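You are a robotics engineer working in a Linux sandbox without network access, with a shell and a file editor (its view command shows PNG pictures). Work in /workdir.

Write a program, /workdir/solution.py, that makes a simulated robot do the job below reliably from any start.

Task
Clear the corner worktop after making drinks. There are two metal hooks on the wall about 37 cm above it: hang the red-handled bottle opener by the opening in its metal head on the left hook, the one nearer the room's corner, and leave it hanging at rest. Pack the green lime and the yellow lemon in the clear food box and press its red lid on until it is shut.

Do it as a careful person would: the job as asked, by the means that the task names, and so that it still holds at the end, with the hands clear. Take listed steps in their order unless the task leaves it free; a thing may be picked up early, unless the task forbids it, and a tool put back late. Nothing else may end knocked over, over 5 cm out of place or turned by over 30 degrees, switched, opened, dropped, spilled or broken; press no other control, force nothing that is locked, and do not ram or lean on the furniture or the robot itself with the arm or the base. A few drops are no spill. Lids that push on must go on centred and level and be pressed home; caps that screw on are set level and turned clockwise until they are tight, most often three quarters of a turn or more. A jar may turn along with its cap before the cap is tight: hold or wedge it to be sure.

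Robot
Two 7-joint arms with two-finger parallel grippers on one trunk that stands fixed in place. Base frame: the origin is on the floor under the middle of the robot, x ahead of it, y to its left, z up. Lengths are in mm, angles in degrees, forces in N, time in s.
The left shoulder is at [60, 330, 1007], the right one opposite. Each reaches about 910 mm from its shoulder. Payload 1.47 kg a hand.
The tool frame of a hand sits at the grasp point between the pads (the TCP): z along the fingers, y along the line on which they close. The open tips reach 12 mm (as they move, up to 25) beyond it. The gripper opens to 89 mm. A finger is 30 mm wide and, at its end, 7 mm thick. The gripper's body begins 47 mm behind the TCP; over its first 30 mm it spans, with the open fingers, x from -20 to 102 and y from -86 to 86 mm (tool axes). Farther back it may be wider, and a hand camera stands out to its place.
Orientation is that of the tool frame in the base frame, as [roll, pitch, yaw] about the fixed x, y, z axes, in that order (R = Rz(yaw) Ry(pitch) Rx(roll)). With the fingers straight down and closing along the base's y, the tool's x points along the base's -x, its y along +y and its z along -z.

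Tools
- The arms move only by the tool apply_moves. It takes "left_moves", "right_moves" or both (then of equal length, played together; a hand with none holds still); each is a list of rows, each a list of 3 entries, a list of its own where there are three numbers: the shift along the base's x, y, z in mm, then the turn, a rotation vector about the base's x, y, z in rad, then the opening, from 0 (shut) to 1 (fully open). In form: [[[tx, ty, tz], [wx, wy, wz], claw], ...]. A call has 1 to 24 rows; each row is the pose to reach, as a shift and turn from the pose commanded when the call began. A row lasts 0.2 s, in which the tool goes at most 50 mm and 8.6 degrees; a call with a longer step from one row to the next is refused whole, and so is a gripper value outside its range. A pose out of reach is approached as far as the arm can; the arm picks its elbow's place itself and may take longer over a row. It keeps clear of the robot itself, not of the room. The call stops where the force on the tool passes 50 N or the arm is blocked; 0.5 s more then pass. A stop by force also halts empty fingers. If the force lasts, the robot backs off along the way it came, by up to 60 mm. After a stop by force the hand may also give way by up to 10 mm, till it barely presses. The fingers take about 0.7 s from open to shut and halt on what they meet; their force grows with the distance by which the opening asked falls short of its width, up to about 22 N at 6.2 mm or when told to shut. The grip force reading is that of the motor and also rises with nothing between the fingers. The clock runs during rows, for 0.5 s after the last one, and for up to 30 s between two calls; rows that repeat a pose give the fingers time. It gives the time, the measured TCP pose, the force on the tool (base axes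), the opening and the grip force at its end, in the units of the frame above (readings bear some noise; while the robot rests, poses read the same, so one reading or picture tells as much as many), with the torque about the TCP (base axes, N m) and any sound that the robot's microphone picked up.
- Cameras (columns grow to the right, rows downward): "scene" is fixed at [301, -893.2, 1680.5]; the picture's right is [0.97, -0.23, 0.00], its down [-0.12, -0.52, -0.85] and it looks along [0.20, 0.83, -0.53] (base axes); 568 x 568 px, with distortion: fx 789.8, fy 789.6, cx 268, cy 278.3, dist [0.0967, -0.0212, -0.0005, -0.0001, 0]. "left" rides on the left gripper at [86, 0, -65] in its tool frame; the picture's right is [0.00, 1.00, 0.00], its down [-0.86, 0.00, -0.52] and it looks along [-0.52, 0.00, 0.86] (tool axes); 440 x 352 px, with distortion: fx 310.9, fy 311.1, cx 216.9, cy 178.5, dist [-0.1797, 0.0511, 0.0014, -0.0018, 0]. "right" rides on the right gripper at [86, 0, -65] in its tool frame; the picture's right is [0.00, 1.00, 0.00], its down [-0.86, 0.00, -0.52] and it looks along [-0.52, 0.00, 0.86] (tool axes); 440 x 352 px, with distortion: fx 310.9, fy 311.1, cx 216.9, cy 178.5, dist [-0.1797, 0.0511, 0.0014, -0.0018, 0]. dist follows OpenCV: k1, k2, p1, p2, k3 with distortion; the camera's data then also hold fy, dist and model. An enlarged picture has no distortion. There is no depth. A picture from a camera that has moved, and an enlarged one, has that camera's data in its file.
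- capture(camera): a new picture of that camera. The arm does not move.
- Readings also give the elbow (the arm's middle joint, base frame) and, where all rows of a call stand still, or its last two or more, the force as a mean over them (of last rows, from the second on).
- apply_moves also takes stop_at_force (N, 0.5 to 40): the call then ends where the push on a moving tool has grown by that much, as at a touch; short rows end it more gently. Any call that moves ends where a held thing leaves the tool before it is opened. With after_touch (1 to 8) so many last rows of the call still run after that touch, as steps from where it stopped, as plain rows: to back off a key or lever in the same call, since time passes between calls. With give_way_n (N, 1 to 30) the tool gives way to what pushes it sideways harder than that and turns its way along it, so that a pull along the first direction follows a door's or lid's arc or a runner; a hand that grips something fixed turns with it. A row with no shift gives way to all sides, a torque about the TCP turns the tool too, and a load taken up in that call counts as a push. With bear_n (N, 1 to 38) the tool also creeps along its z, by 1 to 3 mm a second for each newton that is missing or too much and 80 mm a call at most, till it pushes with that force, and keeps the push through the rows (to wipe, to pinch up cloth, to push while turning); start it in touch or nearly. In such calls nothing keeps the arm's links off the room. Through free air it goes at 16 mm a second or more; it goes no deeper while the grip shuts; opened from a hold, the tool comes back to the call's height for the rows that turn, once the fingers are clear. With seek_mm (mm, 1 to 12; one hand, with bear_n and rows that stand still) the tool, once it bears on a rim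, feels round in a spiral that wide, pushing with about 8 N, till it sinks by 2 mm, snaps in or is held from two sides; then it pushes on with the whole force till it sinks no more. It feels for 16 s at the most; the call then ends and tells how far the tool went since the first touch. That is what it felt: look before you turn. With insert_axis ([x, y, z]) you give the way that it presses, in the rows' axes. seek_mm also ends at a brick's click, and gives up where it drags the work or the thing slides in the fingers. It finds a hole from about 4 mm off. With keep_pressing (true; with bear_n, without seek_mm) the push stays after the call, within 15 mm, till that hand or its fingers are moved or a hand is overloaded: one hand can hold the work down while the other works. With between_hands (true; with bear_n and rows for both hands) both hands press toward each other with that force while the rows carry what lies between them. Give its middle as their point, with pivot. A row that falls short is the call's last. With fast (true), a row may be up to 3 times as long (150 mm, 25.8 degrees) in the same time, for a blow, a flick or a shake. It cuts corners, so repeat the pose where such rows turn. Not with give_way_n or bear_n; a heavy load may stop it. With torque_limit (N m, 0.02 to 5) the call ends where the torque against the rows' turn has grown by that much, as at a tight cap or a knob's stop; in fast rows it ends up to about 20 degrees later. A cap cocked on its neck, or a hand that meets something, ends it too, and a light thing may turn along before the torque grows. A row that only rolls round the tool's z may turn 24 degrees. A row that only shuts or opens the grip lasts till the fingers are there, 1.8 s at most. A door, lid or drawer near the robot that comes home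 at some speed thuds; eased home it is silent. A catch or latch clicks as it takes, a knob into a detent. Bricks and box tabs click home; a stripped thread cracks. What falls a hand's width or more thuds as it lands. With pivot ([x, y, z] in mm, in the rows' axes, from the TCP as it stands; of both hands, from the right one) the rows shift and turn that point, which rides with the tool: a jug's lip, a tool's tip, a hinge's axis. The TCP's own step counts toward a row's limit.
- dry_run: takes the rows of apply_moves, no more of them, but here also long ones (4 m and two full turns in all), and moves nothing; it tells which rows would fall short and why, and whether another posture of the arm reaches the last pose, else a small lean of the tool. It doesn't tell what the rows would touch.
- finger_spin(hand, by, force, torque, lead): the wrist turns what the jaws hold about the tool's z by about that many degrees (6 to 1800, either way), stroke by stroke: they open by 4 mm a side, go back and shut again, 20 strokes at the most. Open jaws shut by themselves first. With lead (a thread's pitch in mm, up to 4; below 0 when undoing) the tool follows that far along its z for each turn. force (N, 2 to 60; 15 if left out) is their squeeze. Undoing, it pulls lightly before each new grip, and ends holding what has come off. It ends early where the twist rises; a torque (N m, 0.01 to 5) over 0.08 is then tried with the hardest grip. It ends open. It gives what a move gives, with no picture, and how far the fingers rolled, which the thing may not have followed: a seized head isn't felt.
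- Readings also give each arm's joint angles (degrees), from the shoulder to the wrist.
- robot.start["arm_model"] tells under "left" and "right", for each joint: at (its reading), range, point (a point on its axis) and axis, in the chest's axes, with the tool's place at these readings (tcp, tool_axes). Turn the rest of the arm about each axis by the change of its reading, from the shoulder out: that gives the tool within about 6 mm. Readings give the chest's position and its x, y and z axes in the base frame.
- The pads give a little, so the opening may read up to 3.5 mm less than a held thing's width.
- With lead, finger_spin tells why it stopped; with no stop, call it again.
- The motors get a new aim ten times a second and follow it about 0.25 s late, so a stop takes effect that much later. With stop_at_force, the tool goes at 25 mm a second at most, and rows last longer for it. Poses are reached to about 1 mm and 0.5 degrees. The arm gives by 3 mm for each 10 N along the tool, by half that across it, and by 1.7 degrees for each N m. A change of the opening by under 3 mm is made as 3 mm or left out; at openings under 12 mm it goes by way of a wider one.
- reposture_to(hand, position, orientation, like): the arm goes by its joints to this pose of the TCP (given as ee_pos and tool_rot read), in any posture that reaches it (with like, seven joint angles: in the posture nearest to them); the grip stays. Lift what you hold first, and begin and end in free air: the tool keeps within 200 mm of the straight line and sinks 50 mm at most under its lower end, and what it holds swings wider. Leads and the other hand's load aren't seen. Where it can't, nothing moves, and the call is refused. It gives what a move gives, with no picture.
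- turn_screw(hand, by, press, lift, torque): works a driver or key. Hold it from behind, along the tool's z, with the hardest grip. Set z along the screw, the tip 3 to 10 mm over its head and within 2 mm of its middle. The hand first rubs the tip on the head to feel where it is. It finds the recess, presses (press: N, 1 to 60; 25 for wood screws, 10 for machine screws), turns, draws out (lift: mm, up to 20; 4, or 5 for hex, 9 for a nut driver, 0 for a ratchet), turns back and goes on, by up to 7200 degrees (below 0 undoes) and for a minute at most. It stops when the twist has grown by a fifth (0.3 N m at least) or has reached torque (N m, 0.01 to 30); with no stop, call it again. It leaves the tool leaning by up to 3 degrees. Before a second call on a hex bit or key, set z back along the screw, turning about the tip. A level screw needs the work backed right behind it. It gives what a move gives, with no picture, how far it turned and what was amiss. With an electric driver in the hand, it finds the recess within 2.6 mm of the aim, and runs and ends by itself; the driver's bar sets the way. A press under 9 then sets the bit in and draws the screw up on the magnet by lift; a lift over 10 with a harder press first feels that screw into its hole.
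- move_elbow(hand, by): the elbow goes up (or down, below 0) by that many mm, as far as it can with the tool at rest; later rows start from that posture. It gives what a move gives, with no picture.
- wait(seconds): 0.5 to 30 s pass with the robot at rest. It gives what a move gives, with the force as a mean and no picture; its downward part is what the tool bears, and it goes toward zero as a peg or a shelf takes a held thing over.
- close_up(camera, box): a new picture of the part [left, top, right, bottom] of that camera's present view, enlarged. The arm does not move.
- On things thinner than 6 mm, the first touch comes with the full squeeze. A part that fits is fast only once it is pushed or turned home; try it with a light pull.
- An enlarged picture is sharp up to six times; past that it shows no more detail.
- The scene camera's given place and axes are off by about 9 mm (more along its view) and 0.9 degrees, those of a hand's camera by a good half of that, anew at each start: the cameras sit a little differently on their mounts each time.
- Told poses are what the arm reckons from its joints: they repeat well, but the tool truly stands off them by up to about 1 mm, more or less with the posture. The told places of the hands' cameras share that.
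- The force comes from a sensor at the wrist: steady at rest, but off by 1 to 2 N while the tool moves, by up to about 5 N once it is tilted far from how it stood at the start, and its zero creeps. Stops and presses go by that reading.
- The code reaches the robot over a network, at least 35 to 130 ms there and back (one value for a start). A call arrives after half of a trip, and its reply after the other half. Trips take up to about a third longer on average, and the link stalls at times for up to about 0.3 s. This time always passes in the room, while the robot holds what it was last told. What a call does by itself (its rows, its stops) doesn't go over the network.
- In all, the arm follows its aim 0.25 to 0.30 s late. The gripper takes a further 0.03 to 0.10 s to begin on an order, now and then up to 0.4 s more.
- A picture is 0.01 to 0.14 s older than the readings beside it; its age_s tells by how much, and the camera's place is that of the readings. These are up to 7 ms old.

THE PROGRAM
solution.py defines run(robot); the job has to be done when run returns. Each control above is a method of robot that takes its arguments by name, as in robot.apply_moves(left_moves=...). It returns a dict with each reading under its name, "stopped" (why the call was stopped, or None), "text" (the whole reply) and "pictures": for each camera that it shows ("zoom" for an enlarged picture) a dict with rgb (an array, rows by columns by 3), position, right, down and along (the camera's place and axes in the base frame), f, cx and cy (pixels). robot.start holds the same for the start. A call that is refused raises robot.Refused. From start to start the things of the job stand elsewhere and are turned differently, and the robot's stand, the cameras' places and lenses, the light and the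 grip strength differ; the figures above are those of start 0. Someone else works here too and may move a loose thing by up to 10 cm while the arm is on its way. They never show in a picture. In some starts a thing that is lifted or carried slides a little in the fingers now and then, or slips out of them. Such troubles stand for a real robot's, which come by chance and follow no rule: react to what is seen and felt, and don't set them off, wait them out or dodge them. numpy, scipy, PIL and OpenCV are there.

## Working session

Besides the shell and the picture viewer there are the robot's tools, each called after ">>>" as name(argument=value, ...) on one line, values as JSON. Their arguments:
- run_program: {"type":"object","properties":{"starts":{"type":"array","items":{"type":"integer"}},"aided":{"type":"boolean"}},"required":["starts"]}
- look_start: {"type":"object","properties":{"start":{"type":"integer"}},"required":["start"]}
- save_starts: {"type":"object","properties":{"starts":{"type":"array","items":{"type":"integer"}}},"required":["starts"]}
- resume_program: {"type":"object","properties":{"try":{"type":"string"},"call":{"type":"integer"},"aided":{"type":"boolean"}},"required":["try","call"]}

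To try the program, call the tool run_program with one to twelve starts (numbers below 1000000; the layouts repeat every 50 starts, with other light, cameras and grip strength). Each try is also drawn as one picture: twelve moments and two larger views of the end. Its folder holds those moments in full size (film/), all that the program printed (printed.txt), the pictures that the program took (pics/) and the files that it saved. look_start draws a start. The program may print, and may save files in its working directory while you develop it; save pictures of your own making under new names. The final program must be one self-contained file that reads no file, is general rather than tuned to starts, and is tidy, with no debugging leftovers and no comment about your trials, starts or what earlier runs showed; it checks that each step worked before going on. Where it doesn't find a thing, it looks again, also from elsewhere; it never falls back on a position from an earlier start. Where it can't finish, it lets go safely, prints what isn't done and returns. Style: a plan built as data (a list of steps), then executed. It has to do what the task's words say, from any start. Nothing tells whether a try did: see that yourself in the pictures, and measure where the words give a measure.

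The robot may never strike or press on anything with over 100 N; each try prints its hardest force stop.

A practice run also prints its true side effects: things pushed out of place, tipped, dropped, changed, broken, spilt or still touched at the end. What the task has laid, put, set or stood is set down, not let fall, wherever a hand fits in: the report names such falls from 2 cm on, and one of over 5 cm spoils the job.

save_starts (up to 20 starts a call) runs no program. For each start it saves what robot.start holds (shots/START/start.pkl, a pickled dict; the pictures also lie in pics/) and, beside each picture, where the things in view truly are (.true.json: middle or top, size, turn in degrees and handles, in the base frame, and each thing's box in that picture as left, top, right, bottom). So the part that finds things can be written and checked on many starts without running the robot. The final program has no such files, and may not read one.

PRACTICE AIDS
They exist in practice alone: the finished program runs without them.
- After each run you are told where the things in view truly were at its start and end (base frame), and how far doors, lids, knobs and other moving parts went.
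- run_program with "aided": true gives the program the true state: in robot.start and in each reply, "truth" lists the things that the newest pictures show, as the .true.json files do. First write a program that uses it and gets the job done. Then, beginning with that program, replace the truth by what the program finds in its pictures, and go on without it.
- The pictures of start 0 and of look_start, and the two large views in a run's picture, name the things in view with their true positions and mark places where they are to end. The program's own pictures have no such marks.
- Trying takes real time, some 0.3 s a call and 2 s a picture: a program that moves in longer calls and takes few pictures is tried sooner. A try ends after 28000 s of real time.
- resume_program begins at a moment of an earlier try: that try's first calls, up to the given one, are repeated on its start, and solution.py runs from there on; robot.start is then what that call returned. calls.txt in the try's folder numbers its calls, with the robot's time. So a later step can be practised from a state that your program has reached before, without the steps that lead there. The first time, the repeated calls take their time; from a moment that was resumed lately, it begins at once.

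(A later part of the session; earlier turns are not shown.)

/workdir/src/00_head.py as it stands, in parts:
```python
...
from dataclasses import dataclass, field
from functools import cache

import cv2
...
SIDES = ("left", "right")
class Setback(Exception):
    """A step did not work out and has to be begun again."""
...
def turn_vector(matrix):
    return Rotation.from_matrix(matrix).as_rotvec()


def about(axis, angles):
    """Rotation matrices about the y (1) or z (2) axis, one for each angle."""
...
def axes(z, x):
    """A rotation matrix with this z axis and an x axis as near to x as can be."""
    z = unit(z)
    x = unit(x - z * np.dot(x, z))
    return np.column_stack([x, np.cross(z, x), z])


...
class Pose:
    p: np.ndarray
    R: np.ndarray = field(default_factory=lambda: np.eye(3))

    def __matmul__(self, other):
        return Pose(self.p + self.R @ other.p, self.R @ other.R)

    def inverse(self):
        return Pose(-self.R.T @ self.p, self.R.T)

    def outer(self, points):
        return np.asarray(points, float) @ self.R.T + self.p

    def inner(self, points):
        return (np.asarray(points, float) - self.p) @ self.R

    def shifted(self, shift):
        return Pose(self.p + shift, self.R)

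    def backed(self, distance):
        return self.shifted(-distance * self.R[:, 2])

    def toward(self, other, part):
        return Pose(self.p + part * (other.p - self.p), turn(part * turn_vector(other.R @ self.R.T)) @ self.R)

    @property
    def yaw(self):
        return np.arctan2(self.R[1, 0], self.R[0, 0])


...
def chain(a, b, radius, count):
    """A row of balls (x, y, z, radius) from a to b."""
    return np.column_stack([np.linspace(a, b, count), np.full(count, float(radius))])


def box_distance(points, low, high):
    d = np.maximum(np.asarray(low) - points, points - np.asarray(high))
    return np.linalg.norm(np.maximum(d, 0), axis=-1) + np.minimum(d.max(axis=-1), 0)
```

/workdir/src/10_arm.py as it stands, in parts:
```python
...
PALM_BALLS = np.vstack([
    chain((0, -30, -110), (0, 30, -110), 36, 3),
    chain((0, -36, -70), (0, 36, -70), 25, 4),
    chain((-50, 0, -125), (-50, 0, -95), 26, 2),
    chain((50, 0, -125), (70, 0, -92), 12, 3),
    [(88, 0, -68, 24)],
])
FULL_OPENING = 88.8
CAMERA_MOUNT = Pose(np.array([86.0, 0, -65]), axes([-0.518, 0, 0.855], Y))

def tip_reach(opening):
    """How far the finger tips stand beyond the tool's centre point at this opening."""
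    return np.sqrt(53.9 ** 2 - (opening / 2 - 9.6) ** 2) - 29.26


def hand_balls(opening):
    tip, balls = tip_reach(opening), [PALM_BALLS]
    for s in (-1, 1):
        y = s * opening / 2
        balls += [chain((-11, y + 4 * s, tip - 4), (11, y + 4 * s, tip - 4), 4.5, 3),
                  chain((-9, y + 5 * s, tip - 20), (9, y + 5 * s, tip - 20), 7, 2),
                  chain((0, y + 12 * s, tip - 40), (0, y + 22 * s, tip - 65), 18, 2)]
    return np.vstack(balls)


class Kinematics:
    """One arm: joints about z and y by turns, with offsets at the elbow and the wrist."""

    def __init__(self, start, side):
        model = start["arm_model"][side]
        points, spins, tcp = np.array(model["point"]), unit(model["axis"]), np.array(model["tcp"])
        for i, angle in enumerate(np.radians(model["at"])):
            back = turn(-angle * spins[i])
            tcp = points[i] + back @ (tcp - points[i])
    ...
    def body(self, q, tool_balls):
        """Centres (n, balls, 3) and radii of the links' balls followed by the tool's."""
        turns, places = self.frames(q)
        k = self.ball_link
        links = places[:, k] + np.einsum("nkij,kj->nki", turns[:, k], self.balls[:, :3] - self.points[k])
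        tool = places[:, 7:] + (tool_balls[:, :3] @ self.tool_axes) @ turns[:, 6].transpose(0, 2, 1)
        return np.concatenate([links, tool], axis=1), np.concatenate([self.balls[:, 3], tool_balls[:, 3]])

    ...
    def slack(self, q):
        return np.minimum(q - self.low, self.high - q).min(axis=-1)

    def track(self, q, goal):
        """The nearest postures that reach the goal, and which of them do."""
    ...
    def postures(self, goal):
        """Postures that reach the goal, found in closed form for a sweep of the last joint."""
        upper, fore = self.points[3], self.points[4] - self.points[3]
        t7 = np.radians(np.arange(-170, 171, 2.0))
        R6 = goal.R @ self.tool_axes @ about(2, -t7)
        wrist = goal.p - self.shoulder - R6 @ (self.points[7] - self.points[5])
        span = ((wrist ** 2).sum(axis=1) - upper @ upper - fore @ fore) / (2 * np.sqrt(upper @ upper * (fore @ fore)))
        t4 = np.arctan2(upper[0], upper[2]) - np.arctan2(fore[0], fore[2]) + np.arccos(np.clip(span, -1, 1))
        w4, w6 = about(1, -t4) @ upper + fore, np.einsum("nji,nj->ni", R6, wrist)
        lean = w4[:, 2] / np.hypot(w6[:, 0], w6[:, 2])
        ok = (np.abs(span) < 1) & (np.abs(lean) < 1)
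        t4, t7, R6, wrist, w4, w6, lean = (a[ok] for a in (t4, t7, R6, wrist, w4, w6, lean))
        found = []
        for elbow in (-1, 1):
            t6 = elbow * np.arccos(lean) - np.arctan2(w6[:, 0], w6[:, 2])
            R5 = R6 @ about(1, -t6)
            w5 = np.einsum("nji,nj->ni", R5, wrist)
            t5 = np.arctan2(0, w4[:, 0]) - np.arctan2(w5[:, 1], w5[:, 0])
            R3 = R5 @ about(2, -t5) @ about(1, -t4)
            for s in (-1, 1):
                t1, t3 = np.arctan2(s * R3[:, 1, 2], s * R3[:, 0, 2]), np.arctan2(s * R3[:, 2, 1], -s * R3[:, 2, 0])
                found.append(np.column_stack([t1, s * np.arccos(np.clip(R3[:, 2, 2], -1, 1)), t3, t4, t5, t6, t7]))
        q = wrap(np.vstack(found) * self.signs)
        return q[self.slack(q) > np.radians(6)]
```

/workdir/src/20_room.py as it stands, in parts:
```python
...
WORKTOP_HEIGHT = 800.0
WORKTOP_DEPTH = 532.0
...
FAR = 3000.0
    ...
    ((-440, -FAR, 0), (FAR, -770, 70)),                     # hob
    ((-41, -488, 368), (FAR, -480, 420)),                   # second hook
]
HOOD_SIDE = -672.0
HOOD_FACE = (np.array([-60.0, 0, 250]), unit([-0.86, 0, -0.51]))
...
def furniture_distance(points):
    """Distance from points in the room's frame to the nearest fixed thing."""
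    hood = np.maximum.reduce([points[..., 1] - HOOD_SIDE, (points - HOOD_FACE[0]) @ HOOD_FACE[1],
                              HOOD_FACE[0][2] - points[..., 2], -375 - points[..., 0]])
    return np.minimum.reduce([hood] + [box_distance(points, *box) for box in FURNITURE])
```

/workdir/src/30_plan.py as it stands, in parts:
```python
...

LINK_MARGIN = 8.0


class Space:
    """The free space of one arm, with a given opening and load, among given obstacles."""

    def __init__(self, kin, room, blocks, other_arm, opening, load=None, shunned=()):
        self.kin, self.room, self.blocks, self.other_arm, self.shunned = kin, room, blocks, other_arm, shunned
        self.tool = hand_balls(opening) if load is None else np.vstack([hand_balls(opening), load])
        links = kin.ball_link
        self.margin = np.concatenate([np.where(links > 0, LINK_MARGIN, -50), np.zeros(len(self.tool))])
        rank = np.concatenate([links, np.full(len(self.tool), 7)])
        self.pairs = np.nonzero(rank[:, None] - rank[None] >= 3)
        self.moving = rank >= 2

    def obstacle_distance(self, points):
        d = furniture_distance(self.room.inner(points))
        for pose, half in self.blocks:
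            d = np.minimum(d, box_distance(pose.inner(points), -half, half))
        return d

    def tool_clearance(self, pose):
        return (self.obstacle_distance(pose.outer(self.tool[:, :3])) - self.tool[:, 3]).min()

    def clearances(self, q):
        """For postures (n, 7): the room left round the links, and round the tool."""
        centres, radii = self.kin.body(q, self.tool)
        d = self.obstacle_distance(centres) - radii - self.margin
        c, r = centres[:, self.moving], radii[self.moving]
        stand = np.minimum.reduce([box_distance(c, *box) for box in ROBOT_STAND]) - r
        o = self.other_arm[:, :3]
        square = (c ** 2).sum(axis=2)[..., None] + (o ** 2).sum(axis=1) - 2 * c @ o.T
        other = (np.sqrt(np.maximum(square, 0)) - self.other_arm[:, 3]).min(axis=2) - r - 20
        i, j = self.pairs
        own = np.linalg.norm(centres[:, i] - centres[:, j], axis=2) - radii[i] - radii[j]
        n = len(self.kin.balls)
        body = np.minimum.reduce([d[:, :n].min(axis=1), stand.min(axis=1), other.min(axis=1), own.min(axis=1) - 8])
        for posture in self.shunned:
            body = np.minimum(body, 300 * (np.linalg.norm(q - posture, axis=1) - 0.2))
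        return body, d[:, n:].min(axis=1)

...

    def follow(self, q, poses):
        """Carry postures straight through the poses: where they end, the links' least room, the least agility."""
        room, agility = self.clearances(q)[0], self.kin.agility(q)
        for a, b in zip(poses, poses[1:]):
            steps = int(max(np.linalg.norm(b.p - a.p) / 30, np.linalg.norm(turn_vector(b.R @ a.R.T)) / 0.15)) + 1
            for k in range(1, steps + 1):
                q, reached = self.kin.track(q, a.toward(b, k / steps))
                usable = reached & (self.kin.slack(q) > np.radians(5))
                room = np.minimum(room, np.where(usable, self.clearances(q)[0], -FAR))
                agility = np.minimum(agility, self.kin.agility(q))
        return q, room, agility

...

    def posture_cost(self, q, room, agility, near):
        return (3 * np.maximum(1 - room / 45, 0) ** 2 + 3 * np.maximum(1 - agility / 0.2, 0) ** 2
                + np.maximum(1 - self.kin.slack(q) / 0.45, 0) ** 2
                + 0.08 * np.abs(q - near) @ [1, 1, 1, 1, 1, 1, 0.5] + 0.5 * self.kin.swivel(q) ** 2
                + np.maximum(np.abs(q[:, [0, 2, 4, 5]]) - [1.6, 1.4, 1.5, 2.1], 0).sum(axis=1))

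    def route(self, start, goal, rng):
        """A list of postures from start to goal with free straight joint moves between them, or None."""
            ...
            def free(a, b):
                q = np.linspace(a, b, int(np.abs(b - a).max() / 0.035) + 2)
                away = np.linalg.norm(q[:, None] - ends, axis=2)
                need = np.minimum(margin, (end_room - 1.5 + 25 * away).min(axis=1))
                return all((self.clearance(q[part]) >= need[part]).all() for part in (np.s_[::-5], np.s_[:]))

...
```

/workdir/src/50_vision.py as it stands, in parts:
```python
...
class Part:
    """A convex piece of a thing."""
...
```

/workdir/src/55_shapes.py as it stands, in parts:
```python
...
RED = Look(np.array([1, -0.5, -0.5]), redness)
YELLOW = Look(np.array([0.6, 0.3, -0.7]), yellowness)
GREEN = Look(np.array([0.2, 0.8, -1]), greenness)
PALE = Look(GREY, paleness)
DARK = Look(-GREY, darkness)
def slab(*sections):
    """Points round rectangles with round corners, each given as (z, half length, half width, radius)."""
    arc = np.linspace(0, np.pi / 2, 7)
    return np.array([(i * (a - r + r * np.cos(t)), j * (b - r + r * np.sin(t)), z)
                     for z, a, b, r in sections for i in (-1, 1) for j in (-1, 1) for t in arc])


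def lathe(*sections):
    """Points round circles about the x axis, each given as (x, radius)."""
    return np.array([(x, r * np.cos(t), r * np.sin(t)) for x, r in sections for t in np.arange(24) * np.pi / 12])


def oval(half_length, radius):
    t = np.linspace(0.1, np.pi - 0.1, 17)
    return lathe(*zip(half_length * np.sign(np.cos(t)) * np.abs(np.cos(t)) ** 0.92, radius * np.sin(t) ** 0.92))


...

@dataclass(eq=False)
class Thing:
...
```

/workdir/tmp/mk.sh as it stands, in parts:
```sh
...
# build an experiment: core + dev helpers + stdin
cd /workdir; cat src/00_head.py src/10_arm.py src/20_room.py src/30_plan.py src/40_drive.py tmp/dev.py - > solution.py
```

View /workdir/tmp/m1.png

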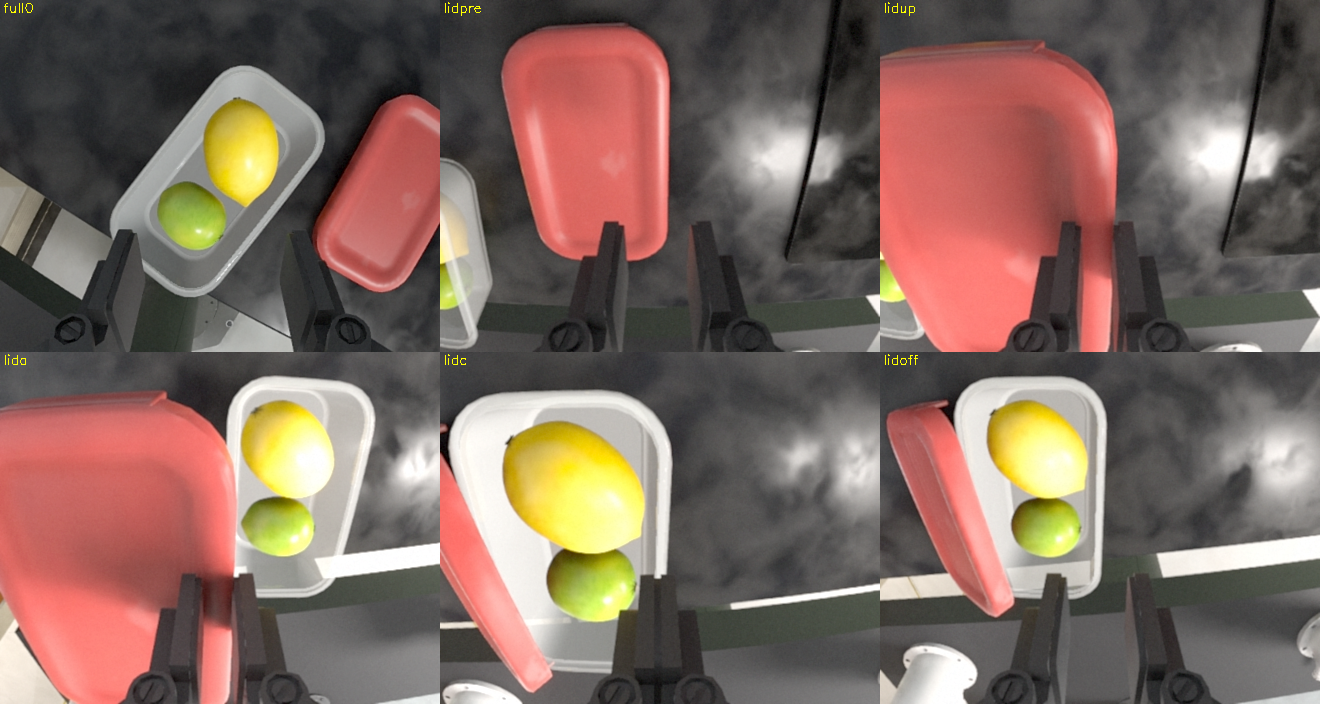

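```bash
cd /workdir; tail -32 runs/020_start18/solution.py | cut -c1-260; tail -12 runs/023_start18/printed.txt | cut -c1-400
```

```text
def known(robot):
    T={t['name']:t for t in robot.start['truth']}; out=[]
    for n,t in T.items():
        if 'size' in t and len(t['size'])==3: out.append((n,(level(t['centre'],np.radians(t['yaw'])),np.array(t['size'])/2)))
    return T,out
def zoomat(c,tag,cam,point,width):
    a=c.arms[cam]; v=(a.pose@CAMERA_MOUNT).inner(point); u=216.9+311*v[0]/v[2]; w=178.5+311*v[1]/v[2]; h=311*width/v[2]/2
    u=np.clip(u,h,440-h); w=np.clip(w,.8*h,352-.8*h)
    c.shot(tag,cam,[int(u-h),int(w-.8*h),int(u+h),int(w+.8*h)])

def tru(c,name):
    for t in c.log[-1][3]:
        if t['name']==name: return t
def run(robot):
    T,things=known(robot)
    if 'left corner hook' in T: off=np.array(T['left corner hook']['top'])-[853,158,1172]
    else: off=np.array(T['lid']['centre'])-[509,-130,813]
    room=Pose(np.array([877,452,800.])+np.round(off/50)*50); print(room.p)
    c=Cell(robot,room); c.things=things
    for side,y in (('right',-420),('left',-150)):
        a=c.arms[side]
        goto(a,views(room.outer([0,y,260]),X-0.3*Z,260))
        for o in (88.8,60,30,0):
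            a.grip(o); robot.wait(seconds=0.5); c.call('wait',seconds=0.5); c.shot(f'{side}f{int(o)}',side); print(side,o,a.read('width'))
        if side=='left':
            c.shot('leftz0',side,[140,180,300,308]); a.grip(88.8); c.call('wait',seconds=0.5); c.shot('leftz88',side,[0,224,160,352])
        else:
            a.grip(88.8); goto(a,[Pose(np.array([300,-300,1300.]),axes(-Z,-X))])
    a=c.arms['left']; k=0
    for d,dist,rolls in ((X,170,(0,30,330)),(X,170,(150,180,210)),(X+0.7*Y,170,(60,90,120)),(X+0.7*Y,170,(240,270,300)),(X-0.8*Z,170,(0,180)),(X+0.5*Z,170,(0,180)),(X-0.5*Y,180,(90,270)),(X,300,range(0,360,45))):
        if goto(a,views(room.outer([-5,-294,415]),d,dist,rolls)): c.shot(f'plate{k}','left'); k+=1
4 40.4 70.4 [  0.3 -12.3  67.4] 3 1.0 [ 0.3 -0.1 -0.2]
5 45.4 70.4 [ -0.6 -12.8  68.2] 3 1.0 [ 0.4 -0.4 -0.2]
  ! apply_moves 49.4 stopped in row 15 (right hand): the force on the tool changed by as much as was asked; the commanded pose now lies on the row's line, as far along as the tool got {}
{'name': 'lid', 'centre': [462.0, -60.0, 813.0], 'size': [170.0, 98.0, 17.0], 'yaw': 1.0, 'tilt': 3, 'foot_top_z': [800.0, 827.0]}
right t 55.4 cost 0.03 [ 470.3 -102.4  902.8] [ 24.7   2.5   5.  125.8  -2.4  49.1  30.3]
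  ! apply_moves 58.5 stopped in row 7 (right hand): the force on the tool changed by as much as was asked; the commanded pose now lies on the row's line, as far along as the tool got {}
tip [ 12.2 -42.4   5.4]
pinch 12.0 26.7 [0.4 0.  0.1]
0 65.8 12.0 [-12.7 -43.4  29.4] 3 1.0 [ 0.1 -0.1 -0.3]
  ! apply_moves 67.2 stopped in row 3 (right hand): the held thing left the tool; the commanded pose is now the measured one {}
1 67.2 0.0 [-25.2 -60.6 127.1] 2 -6.0 [ 0.1  0.1 -0.3]
{'name': 'lid', 'centre': [453.0, -32.0, 813.0], 'size': [170.0, 98.0, 17.0], 'yaw': -2.0, 'tilt': 3, 'foot_top_z': [800.0, 827.0]}
```

```bash
cd /workdir; mkdir -p old; cp -r src old/src_a; python - <<'E'
import re
def sub(f,a,b,n=1):
    s=open(f).read(); assert a in s,(f,a); open(f,'w').write(s.replace(a,b,n))
sub('src/00_head.py','from functools import cache\n','from functools import cache, partial\nfrom itertools import product\n')
sub('src/00_head.py','''def box_distance(''','''def moved(pose, balls):
    return np.column_stack([pose.outer(balls[:, :3]), balls[:, 3]])


def ball_distance(balls, points):
    return (np.linalg.norm(points[..., None, :] - balls[:, :3], axis=-1) - balls[:, 3]).min(axis=-1)


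def box_distance(''')
sub('src/00_head.py','''    @property
    def yaw(self):''','''    def gap(self, other):
        """How far another pose is away, and by how much it is turned."""
        return np.linalg.norm(other.p - self.p), np.linalg.norm(turn_vector(other.R @ self.R.T))

    def steps(self, other, length, angle):
        """Poses along the straight way to another, at most that far apart."""
        count = int(np.max(np.divide(self.gap(other), (length, angle)))) + 1
        return [self.toward(other, k / count) for k in range(1, count + 1)]

    @property
    def yaw(self):''')
s=open('src/10_arm.py').read()
a=s.index('def hand_balls'); b=s.index('class Kinematics')
s=s[:a]+'''def hand_balls(opening):
    balls = [PALM_BALLS]
    for s, (half, out, back, radius, count) in product((-1, 1), FINGER_BALLS):
        y, z = s * (opening / 2 + out), tip_reach(opening) - back
        balls.append(chain((-half, y, z), (half, y, z), radius, count))
    return np.vstack(balls)


'''+s[b:]
s=s.replace('FULL_OPENING = 88.8\n','''# Rows of balls across a finger: half length, distance from the pad and from the tip, radius, count.
FINGER_BALLS = [(12.5, 3, 3, 3, 3), (13.7, 3, 18, 3, 2), (13.7, 3, 33, 3, 2), (5.6, 9.4, 13, 3.4, 2),
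                (5.6, 9.4, 25, 3.4, 2), (5.6, 9.4, 37, 3.4, 2), (7, 8, 46, 9, 2), (0, 16, 62, 16, 1)]
FULL_OPENING = 88.8
FINGERS_DOWN = axes(-Z, X)
''').replace('np.arange(-170, 171, 2.0)','np.arange(-168, 169, 3.0)')
open('src/10_arm.py','w').write(s)
sub('src/20_room.py','''    ((-41, -488, 368), (FAR, -480, 420)),                   # second hook
]
''','''    ((-41, -700, 368), (FAR, -100, 420)),                   # the strip of wall with the hooks
]
CLUTTER_HEIGHT = 70.0
CLUTTER = ((-WORKTOP_DEPTH - 30, -FAR, 0), (FAR, FAR, CLUTTER_HEIGHT))  # where loose things may stand unseen
''')
s=open('src/30_plan.py').read()
a=s.index('class Space'); b=s.index('    def clearances(self')
s=s[:a]+'''class Space:
    """The free space of one arm, with a given opening and load, while the other arm rests."""

    def __init__(self, arm, opening, load):
        self.kin, self.shunned, self.room = arm.kin, arm.shunned, arm.cell.room
        self.other_arm = arm.other.balls(arm.other.rest)
        self.tall = [(thing, pose) for thing, pose in arm.cell.poses.items()
                     if pose.outer(thing.parts[0].cloud)[:, 2].max() > WORKTOP_HEIGHT + CLUTTER_HEIGHT + 5]
        self.tool = np.vstack([hand_balls(opening), load])
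        links = arm.kin.ball_link
        self.margin = np.concatenate([np.where(links > 0, LINK_MARGIN, -50), np.zeros(len(self.tool))])
        rank = np.concatenate([links, np.full(len(self.tool), 7)])
        bulky = np.concatenate([arm.kin.balls, self.tool])[:, 3] > 8
        self.pairs = np.nonzero((rank[:, None] - rank[None] >= 3) & bulky[:, None])
        self.moving = (rank >= 2) & bulky

    def obstacle_distance(self, points):
        local = self.room.inner(points)
        return np.minimum.reduce([furniture_distance(local), box_distance(local, *CLUTTER)]
                                 + [thing.distance(pose.inner(points)) for thing, pose in self.tall])

    def tool_clearance(self, poses):
        points = np.array([pose.outer(self.tool[:, :3]) for pose in poses])
        return (self.obstacle_distance(points) - self.tool[:, 3]).min()

'''+s[b:]
a=s.index('    def follow('); b=s.index('    def posture_cost')
s=s[:a]+'''    def follow(self, q, poses, near):
        """Carry postures straight through the poses: where they end, and what each way costs."""
        room, agility = self.clearances(q)[0], self.kin.agility(q)
        for a, b in zip(poses, poses[1:]):
            for pose in a.steps(b, 30, 0.15):
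                q, reached = self.kin.track(q, pose)
                usable = reached & (self.kin.slack(q) > np.radians(5))
                room = np.minimum(room, np.where(usable, self.clearances(q)[0], -FAR))
                agility = np.minimum(agility, self.kin.agility(q))
                if room.max() < 0:
                    return q, np.full(len(q), np.inf)
        return q, np.where((room > 0) & (agility > 0.035), self.posture_cost(q, room, agility, near), np.inf)

    def straight_cost(self, q, poses):
        """What it costs to go from a posture through the poses in straight lines."""
        start = self.kin.pose(q)
        ends = min(self.tool_clearance([start]), self.tool_clearance(poses[:1]))
        if self.tool_clearance(start.steps(poses[0], 20, 0.1)) < min(ends - 3, 10):
            return np.inf
        return self.follow(q[None], [start] + poses, q)[1][0]

    def best_posture(self, poses, near):
        """The best posture at the first pose from which the others follow in straight lines: (cost, posture)."""
        q = self.kin.postures(poses[-1])
        if not len(q) or self.tool_clearance(poses[:1]) < 3:
            return np.inf, None
        room = self.clearances(q)[0]
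        cost = np.where(room > 0, self.posture_cost(q, room, self.kin.agility(q), near), np.inf)
        q, cost = self.follow(q[np.argsort(cost)[:16]], poses[::-1], near)
        return cost.min(), q[cost.argmin()]

    def best_way(self, ways, near, limit=np.inf):
        """Of ways given as (cost, poses), the one that suits the arm best: (cost, poses, first posture)."""
        best = (limit, None, None)
        for cost, poses in sorted(ways, key=lambda way: way[0]):
            if cost + GOOD_POSTURE >= best[0]:
                break
            more, q = self.best_posture(poses, near)
            if cost + more < best[0]:
                best = (cost + more, poses, q)
        return best

'''+s[b:]
s=s.replace('LINK_MARGIN = 8.0\n','LINK_MARGIN = 8.0\nGOOD_POSTURE = 0.5      # the cost of a posture so good that no better one is looked for\n')
open('src/30_plan.py','w').write(s)
E
cat > src/40_drive.py <<'E'


# ---------------------------------------------------------------- moving the arms

HOP = np.radians([14, 14, 14, 14, 14, 14, 22])
NO_LOAD = np.zeros((0, 4))
DETOUR = 1.5            # what a way by the joints costs more than a straight one


class Arm:
    """One arm with its hand: readings, planned joint moves and straight tool moves."""

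    def __init__(self, cell, side):
        self.cell, self.side = cell, side
        self.kin = Kinematics(cell.robot.start, side)
        self.mount = CAMERA_MOUNT
        self.rest = self.q
        self.shunned = []           # postures that the arm would not take
        self.aim = self.width       # the opening last asked for
        self.held = None            # the thing in the hand,
        self.in_hand = None         # and its pose in the tool frame

    def read(self, name):
        return np.array(self.cell.readings[f"{self.side}_{name}"], float)

    @property
    def pose(self):
        return Pose(self.read("ee_pos"), Rotation.from_euler("xyz", self.read("tool_rot"), degrees=True).as_matrix())

    @property
    def q(self):
        return np.radians(self.read("joint angles"))

    @property
    def width(self):
        return float(self.read("width"))

    @property
    def other(self):
        return self.cell.arms[SIDES[self.side == "left"]]

    def balls(self, q):
        centres, radii = self.kin.body(q[None], hand_balls(self.width))
        return np.column_stack([centres[0], radii])

    def space(self):
        return Space(self, self.width, moved(self.in_hand, self.held.balls) if self.held else NO_LOAD)

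    def call(self, name, **arguments):
        """Call the robot and see that the load is still there. Gives the reason if the call was stopped."""
        stopped = self.cell.call(name, **arguments)["stopped"]
        if self.held and (self.width < self.held.width / 2 or "left the tool" in (stopped or "")):
            thing, self.held = self.held, None
            self.cell.lose(thing, self.pose @ self.in_hand)
            raise Setback(f"the {thing.name} slipped out of the hand")
        return stopped

    def rows(self, poses, **options):
        claw, here = float(np.clip(self.aim / FULL_OPENING, 0, 1)), self.pose
        moves = [[(pose.p - here.p).round(2).tolist(), turn_vector(pose.R @ here.R.T).round(5).tolist(), claw]
                 for pose in poses]
        return self.call("apply_moves", **{f"{self.side}_moves": moves}, **options)

    def grip(self, opening):
        self.aim = opening
        self.rows([self.pose] * 3)

    def glide(self, goal, step=20.0, force=None):
        """Go straight to the goal, by that many mm a row. With a force, a touch ends it; tells if one did."""
        options = {"stop_at_force": force} if force else {}
        while True:
            poses = self.pose.steps(goal, step, 0.08)
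            stopped = self.rows(poses[:24], **options)
            if stopped and not force:
                raise Setback(f"the {self.side} hand was stopped: {stopped}")
            if stopped or len(poses) <= 24:
                return bool(stopped)

    def feel(self, goal, force, step=3.0):
        """Go slowly toward the goal till a touch lasts. Tells how many mm were left to go."""
        for _ in range(5):
            before = self.pose
            if not self.glide(goal, step, force) or before.gap(self.pose)[0] < 1:
                break
        return self.pose.gap(goal)[0]

    def hop(self, q):
        """Move the joints to a posture nearby. Tells whether the arm took that posture."""
        goal = self.kin.pose(q)
        yaw = goal.yaw
        rest = about(2, -yaw) @ goal.R
        angles = np.degrees([np.arctan2(-rest[1, 2], rest[1, 1]), np.arctan2(-rest[2, 0], rest[0, 0]), yaw])
        try:
            stopped = self.call("reposture_to", hand=self.side, position=goal.p.tolist(),
                                orientation=angles.tolist(), like=np.degrees(q).tolist())
        except self.cell.robot.Refused:
            return False
        if stopped:
            raise Setback(f"the {self.side} arm was stopped on its way: {stopped}")
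        return np.linalg.norm(self.balls(self.q)[9:, :3] - self.balls(q)[9:, :3], axis=1).max() < 35

    def travel(self, goal):
        """Go to a posture by a planned way through free air. Tells whether the arm got there."""
        for _ in range(4):
            path = self.space().route(self.q, goal, self.cell.rng)
            if path is None:
                return False
            stops = []
            for a, b in zip(path, path[1:]):
                stops += list(np.linspace(a, b, int((np.abs(b - a) / HOP).max()) + 2)[1:])
            missed = next((q for q in stops if not self.hop(q)), None)
            if missed is None:
                return True
            if np.linalg.norm(missed - self.q) > 0.25:
                self.shunned.append(missed)
            if np.linalg.norm(missed - goal) < 0.25:
                return False
        return False

    def withdraw(self):
        if np.abs(self.q - self.rest).max() > 0.2 and not self.travel(self.rest):
            raise Setback(f"the {self.side} arm finds no way back to its rest")

    def move(self, ways):
        """Go to the start of the best of some ways, given as (cost, poses), straight if that is free.

        Gives that way's poses, which the arm can then follow in straight lines.
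        """
        self.other.withdraw()
        for _ in range(4):
            space = self.space()
            cheap = sorted(ways, key=lambda way: way[0])[:8]
            cost, poses = min(((cost + space.straight_cost(self.q, poses), poses) for cost, poses in cheap),
                              key=lambda way: way[0], default=(np.inf, None))
            _, round_about, posture = space.best_way(ways, self.q, cost - DETOUR)
            if round_about:
                if self.travel(posture):
                    return round_about
            elif cost < np.inf:
                for pose in self.pose.steps(poses[0], 150, 0.7):
                    if space.straight_cost(self.q, poses) == np.inf:
                        break
                    self.glide(pose)
                else:
                    return poses
        raise Setback(f"the {self.side} arm finds no free way")
E
python - <<'E'
s=open('/workdir/src/55_shapes.py').read()
a=s.index('@dataclass(eq=False)')
s=s[:a]+'''def spindle(*sections):
    """Balls along the x axis, each given as (x, radius)."""
    return np.array([(x, 0, 0, radius) for x, radius in sections], float)


def tub_distance(points):
    """Distance to the walls and the floor of the food box, from inside or outside."""
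    x, y, z = np.moveaxis(np.abs(points), -1, 0)
    corner = np.stack([x - 55, y - 19.2], axis=-1)
    outward = np.linalg.norm(np.maximum(corner, 0), axis=-1) + np.minimum(corner.max(axis=-1), 0)
    height = points[..., 2]
    inner = np.interp(height, (-27, 30), (16.5, 20.2))
    wall = np.maximum(inner - outward, outward - inner - 5)
    return np.where(height > 30, np.hypot(np.maximum(wall, 0), z - 30), wall)


@dataclass(eq=False)
class Thing:
    """Something to be found: its shape about its middle, with x along its length."""
    name: str
    parts: list
    half: tuple             # half its length, width and height
    spread: tuple           # how far its pose may differ from one in which it lies flat
    roughness: float        # how far its outline may differ from the model's
    rim_height: float = 0   # where, above its middle, its outline is widest
    width: float = 0        # how wide it is where it is gripped
    balls: np.ndarray = None
    solid: Callable = None  # the distance to it, where the balls are too coarse

    def distance(self, points):
        return self.solid(points) if self.solid else ball_distance(self.balls, points)


OPENER = Thing("bottle opener", [
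    Part(lathe((-69.5, 5.7), (-61, 10.1), (-41, 11.5), (-10, 9.8), (18, 7.9)), RED),
    Part(np.vstack([slab((-1.5, 17.5, 19.7, 11), (1.5, 17.5, 19.7, 11)) + 52 * X, lathe((28, 4))]), PALE),
], (70, 20, 11), (20, 20, 1, 0.1, 0.05, 0.3), 0.8, width=21.5,
    balls=np.vstack([chain((-59, 0, 0), (13, 0, 0), 11, 7), chain((42, -10, 0), (60, -10, 0), 10, 2),
                     chain((42, 10, 0), (60, 10, 0), 10, 2)]))
LIME = Thing("lime", [Part(oval(28.3, 24), GREEN)], (30, 24, 23), (20, 20, 1, 0, 0.05, 0.6), 1.5, width=48,
             balls=spindle((-7, 22.5), (0, 24), (7, 22.5)))
LEMON = Thing("lemon", [Part(oval(39.5, 28.7), YELLOW)], (42, 29, 28), (20, 20, 1, 0, 0.05, 0.6), 1.8, width=57.5,
              balls=spindle((-35, 7), (-16, 23.5), (-8, 27.5), (0, 28.7), (8, 27.5), (16, 23.5), (35, 7)))
BOX = Thing("food box", [
    Part(slab((26.1, 80.35, 44.75, 25.5), (30.1, 80.35, 44.75, 25.5)), PALE),
    Part(slab((-28.8, 71, 34.3, 18.5), (26.1, 76, 40.5, 21)), PALE),
], (81, 45, 30), (20, 20, 0.5, 0, 0, 0.3), 0.5, 28, solid=tub_distance)
LID = Thing("lid", [
    Part(slab((-8.9, 83.9, 48.4, 29.3), (6.2, 83.9, 48.4, 29.3), (8, 82.7, 47.2, 28.1), (8.8, 79.8, 44.3, 25.2)), RED),
    *(Part(slab((-18.1, 1.2, 24.6, 0.5), (2.5, 1.2, 24.6, 0.5)) + x * X, RED) for x in (-83.2, 83.2)),
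], (85, 49, 14), (20, 20, 1, 0.02, 0.06, 0.3), 0.5, width=12,
    balls=np.vstack([chain((-68, y, 0), (68, y, 0), 10, 5) for y in (-39, 39)]
                    + [chain((x, -20, -8), (x, 20, -8), 10, 2) for x in (-76, 76)]),
    solid=partial(box_distance, low=(-84, -48.5, -9), high=(84, 48.5, 9)))
PLATE = Thing("hook", [Part(slab((0, 43.45, 25.8, 0.1), (0.6, 43.45, 25.8, 0.1)), DARK)],
              (43, 26, 0), (20, 20, 8, 0, 0, 0), 0.4)
THINGS = (BOX, LID, OPENER, LIME, LEMON)
FRUIT = (LIME, LEMON)
'''
open('/workdir/src/55_shapes.py','w').write(s)
E
```

```text
(no output)
```

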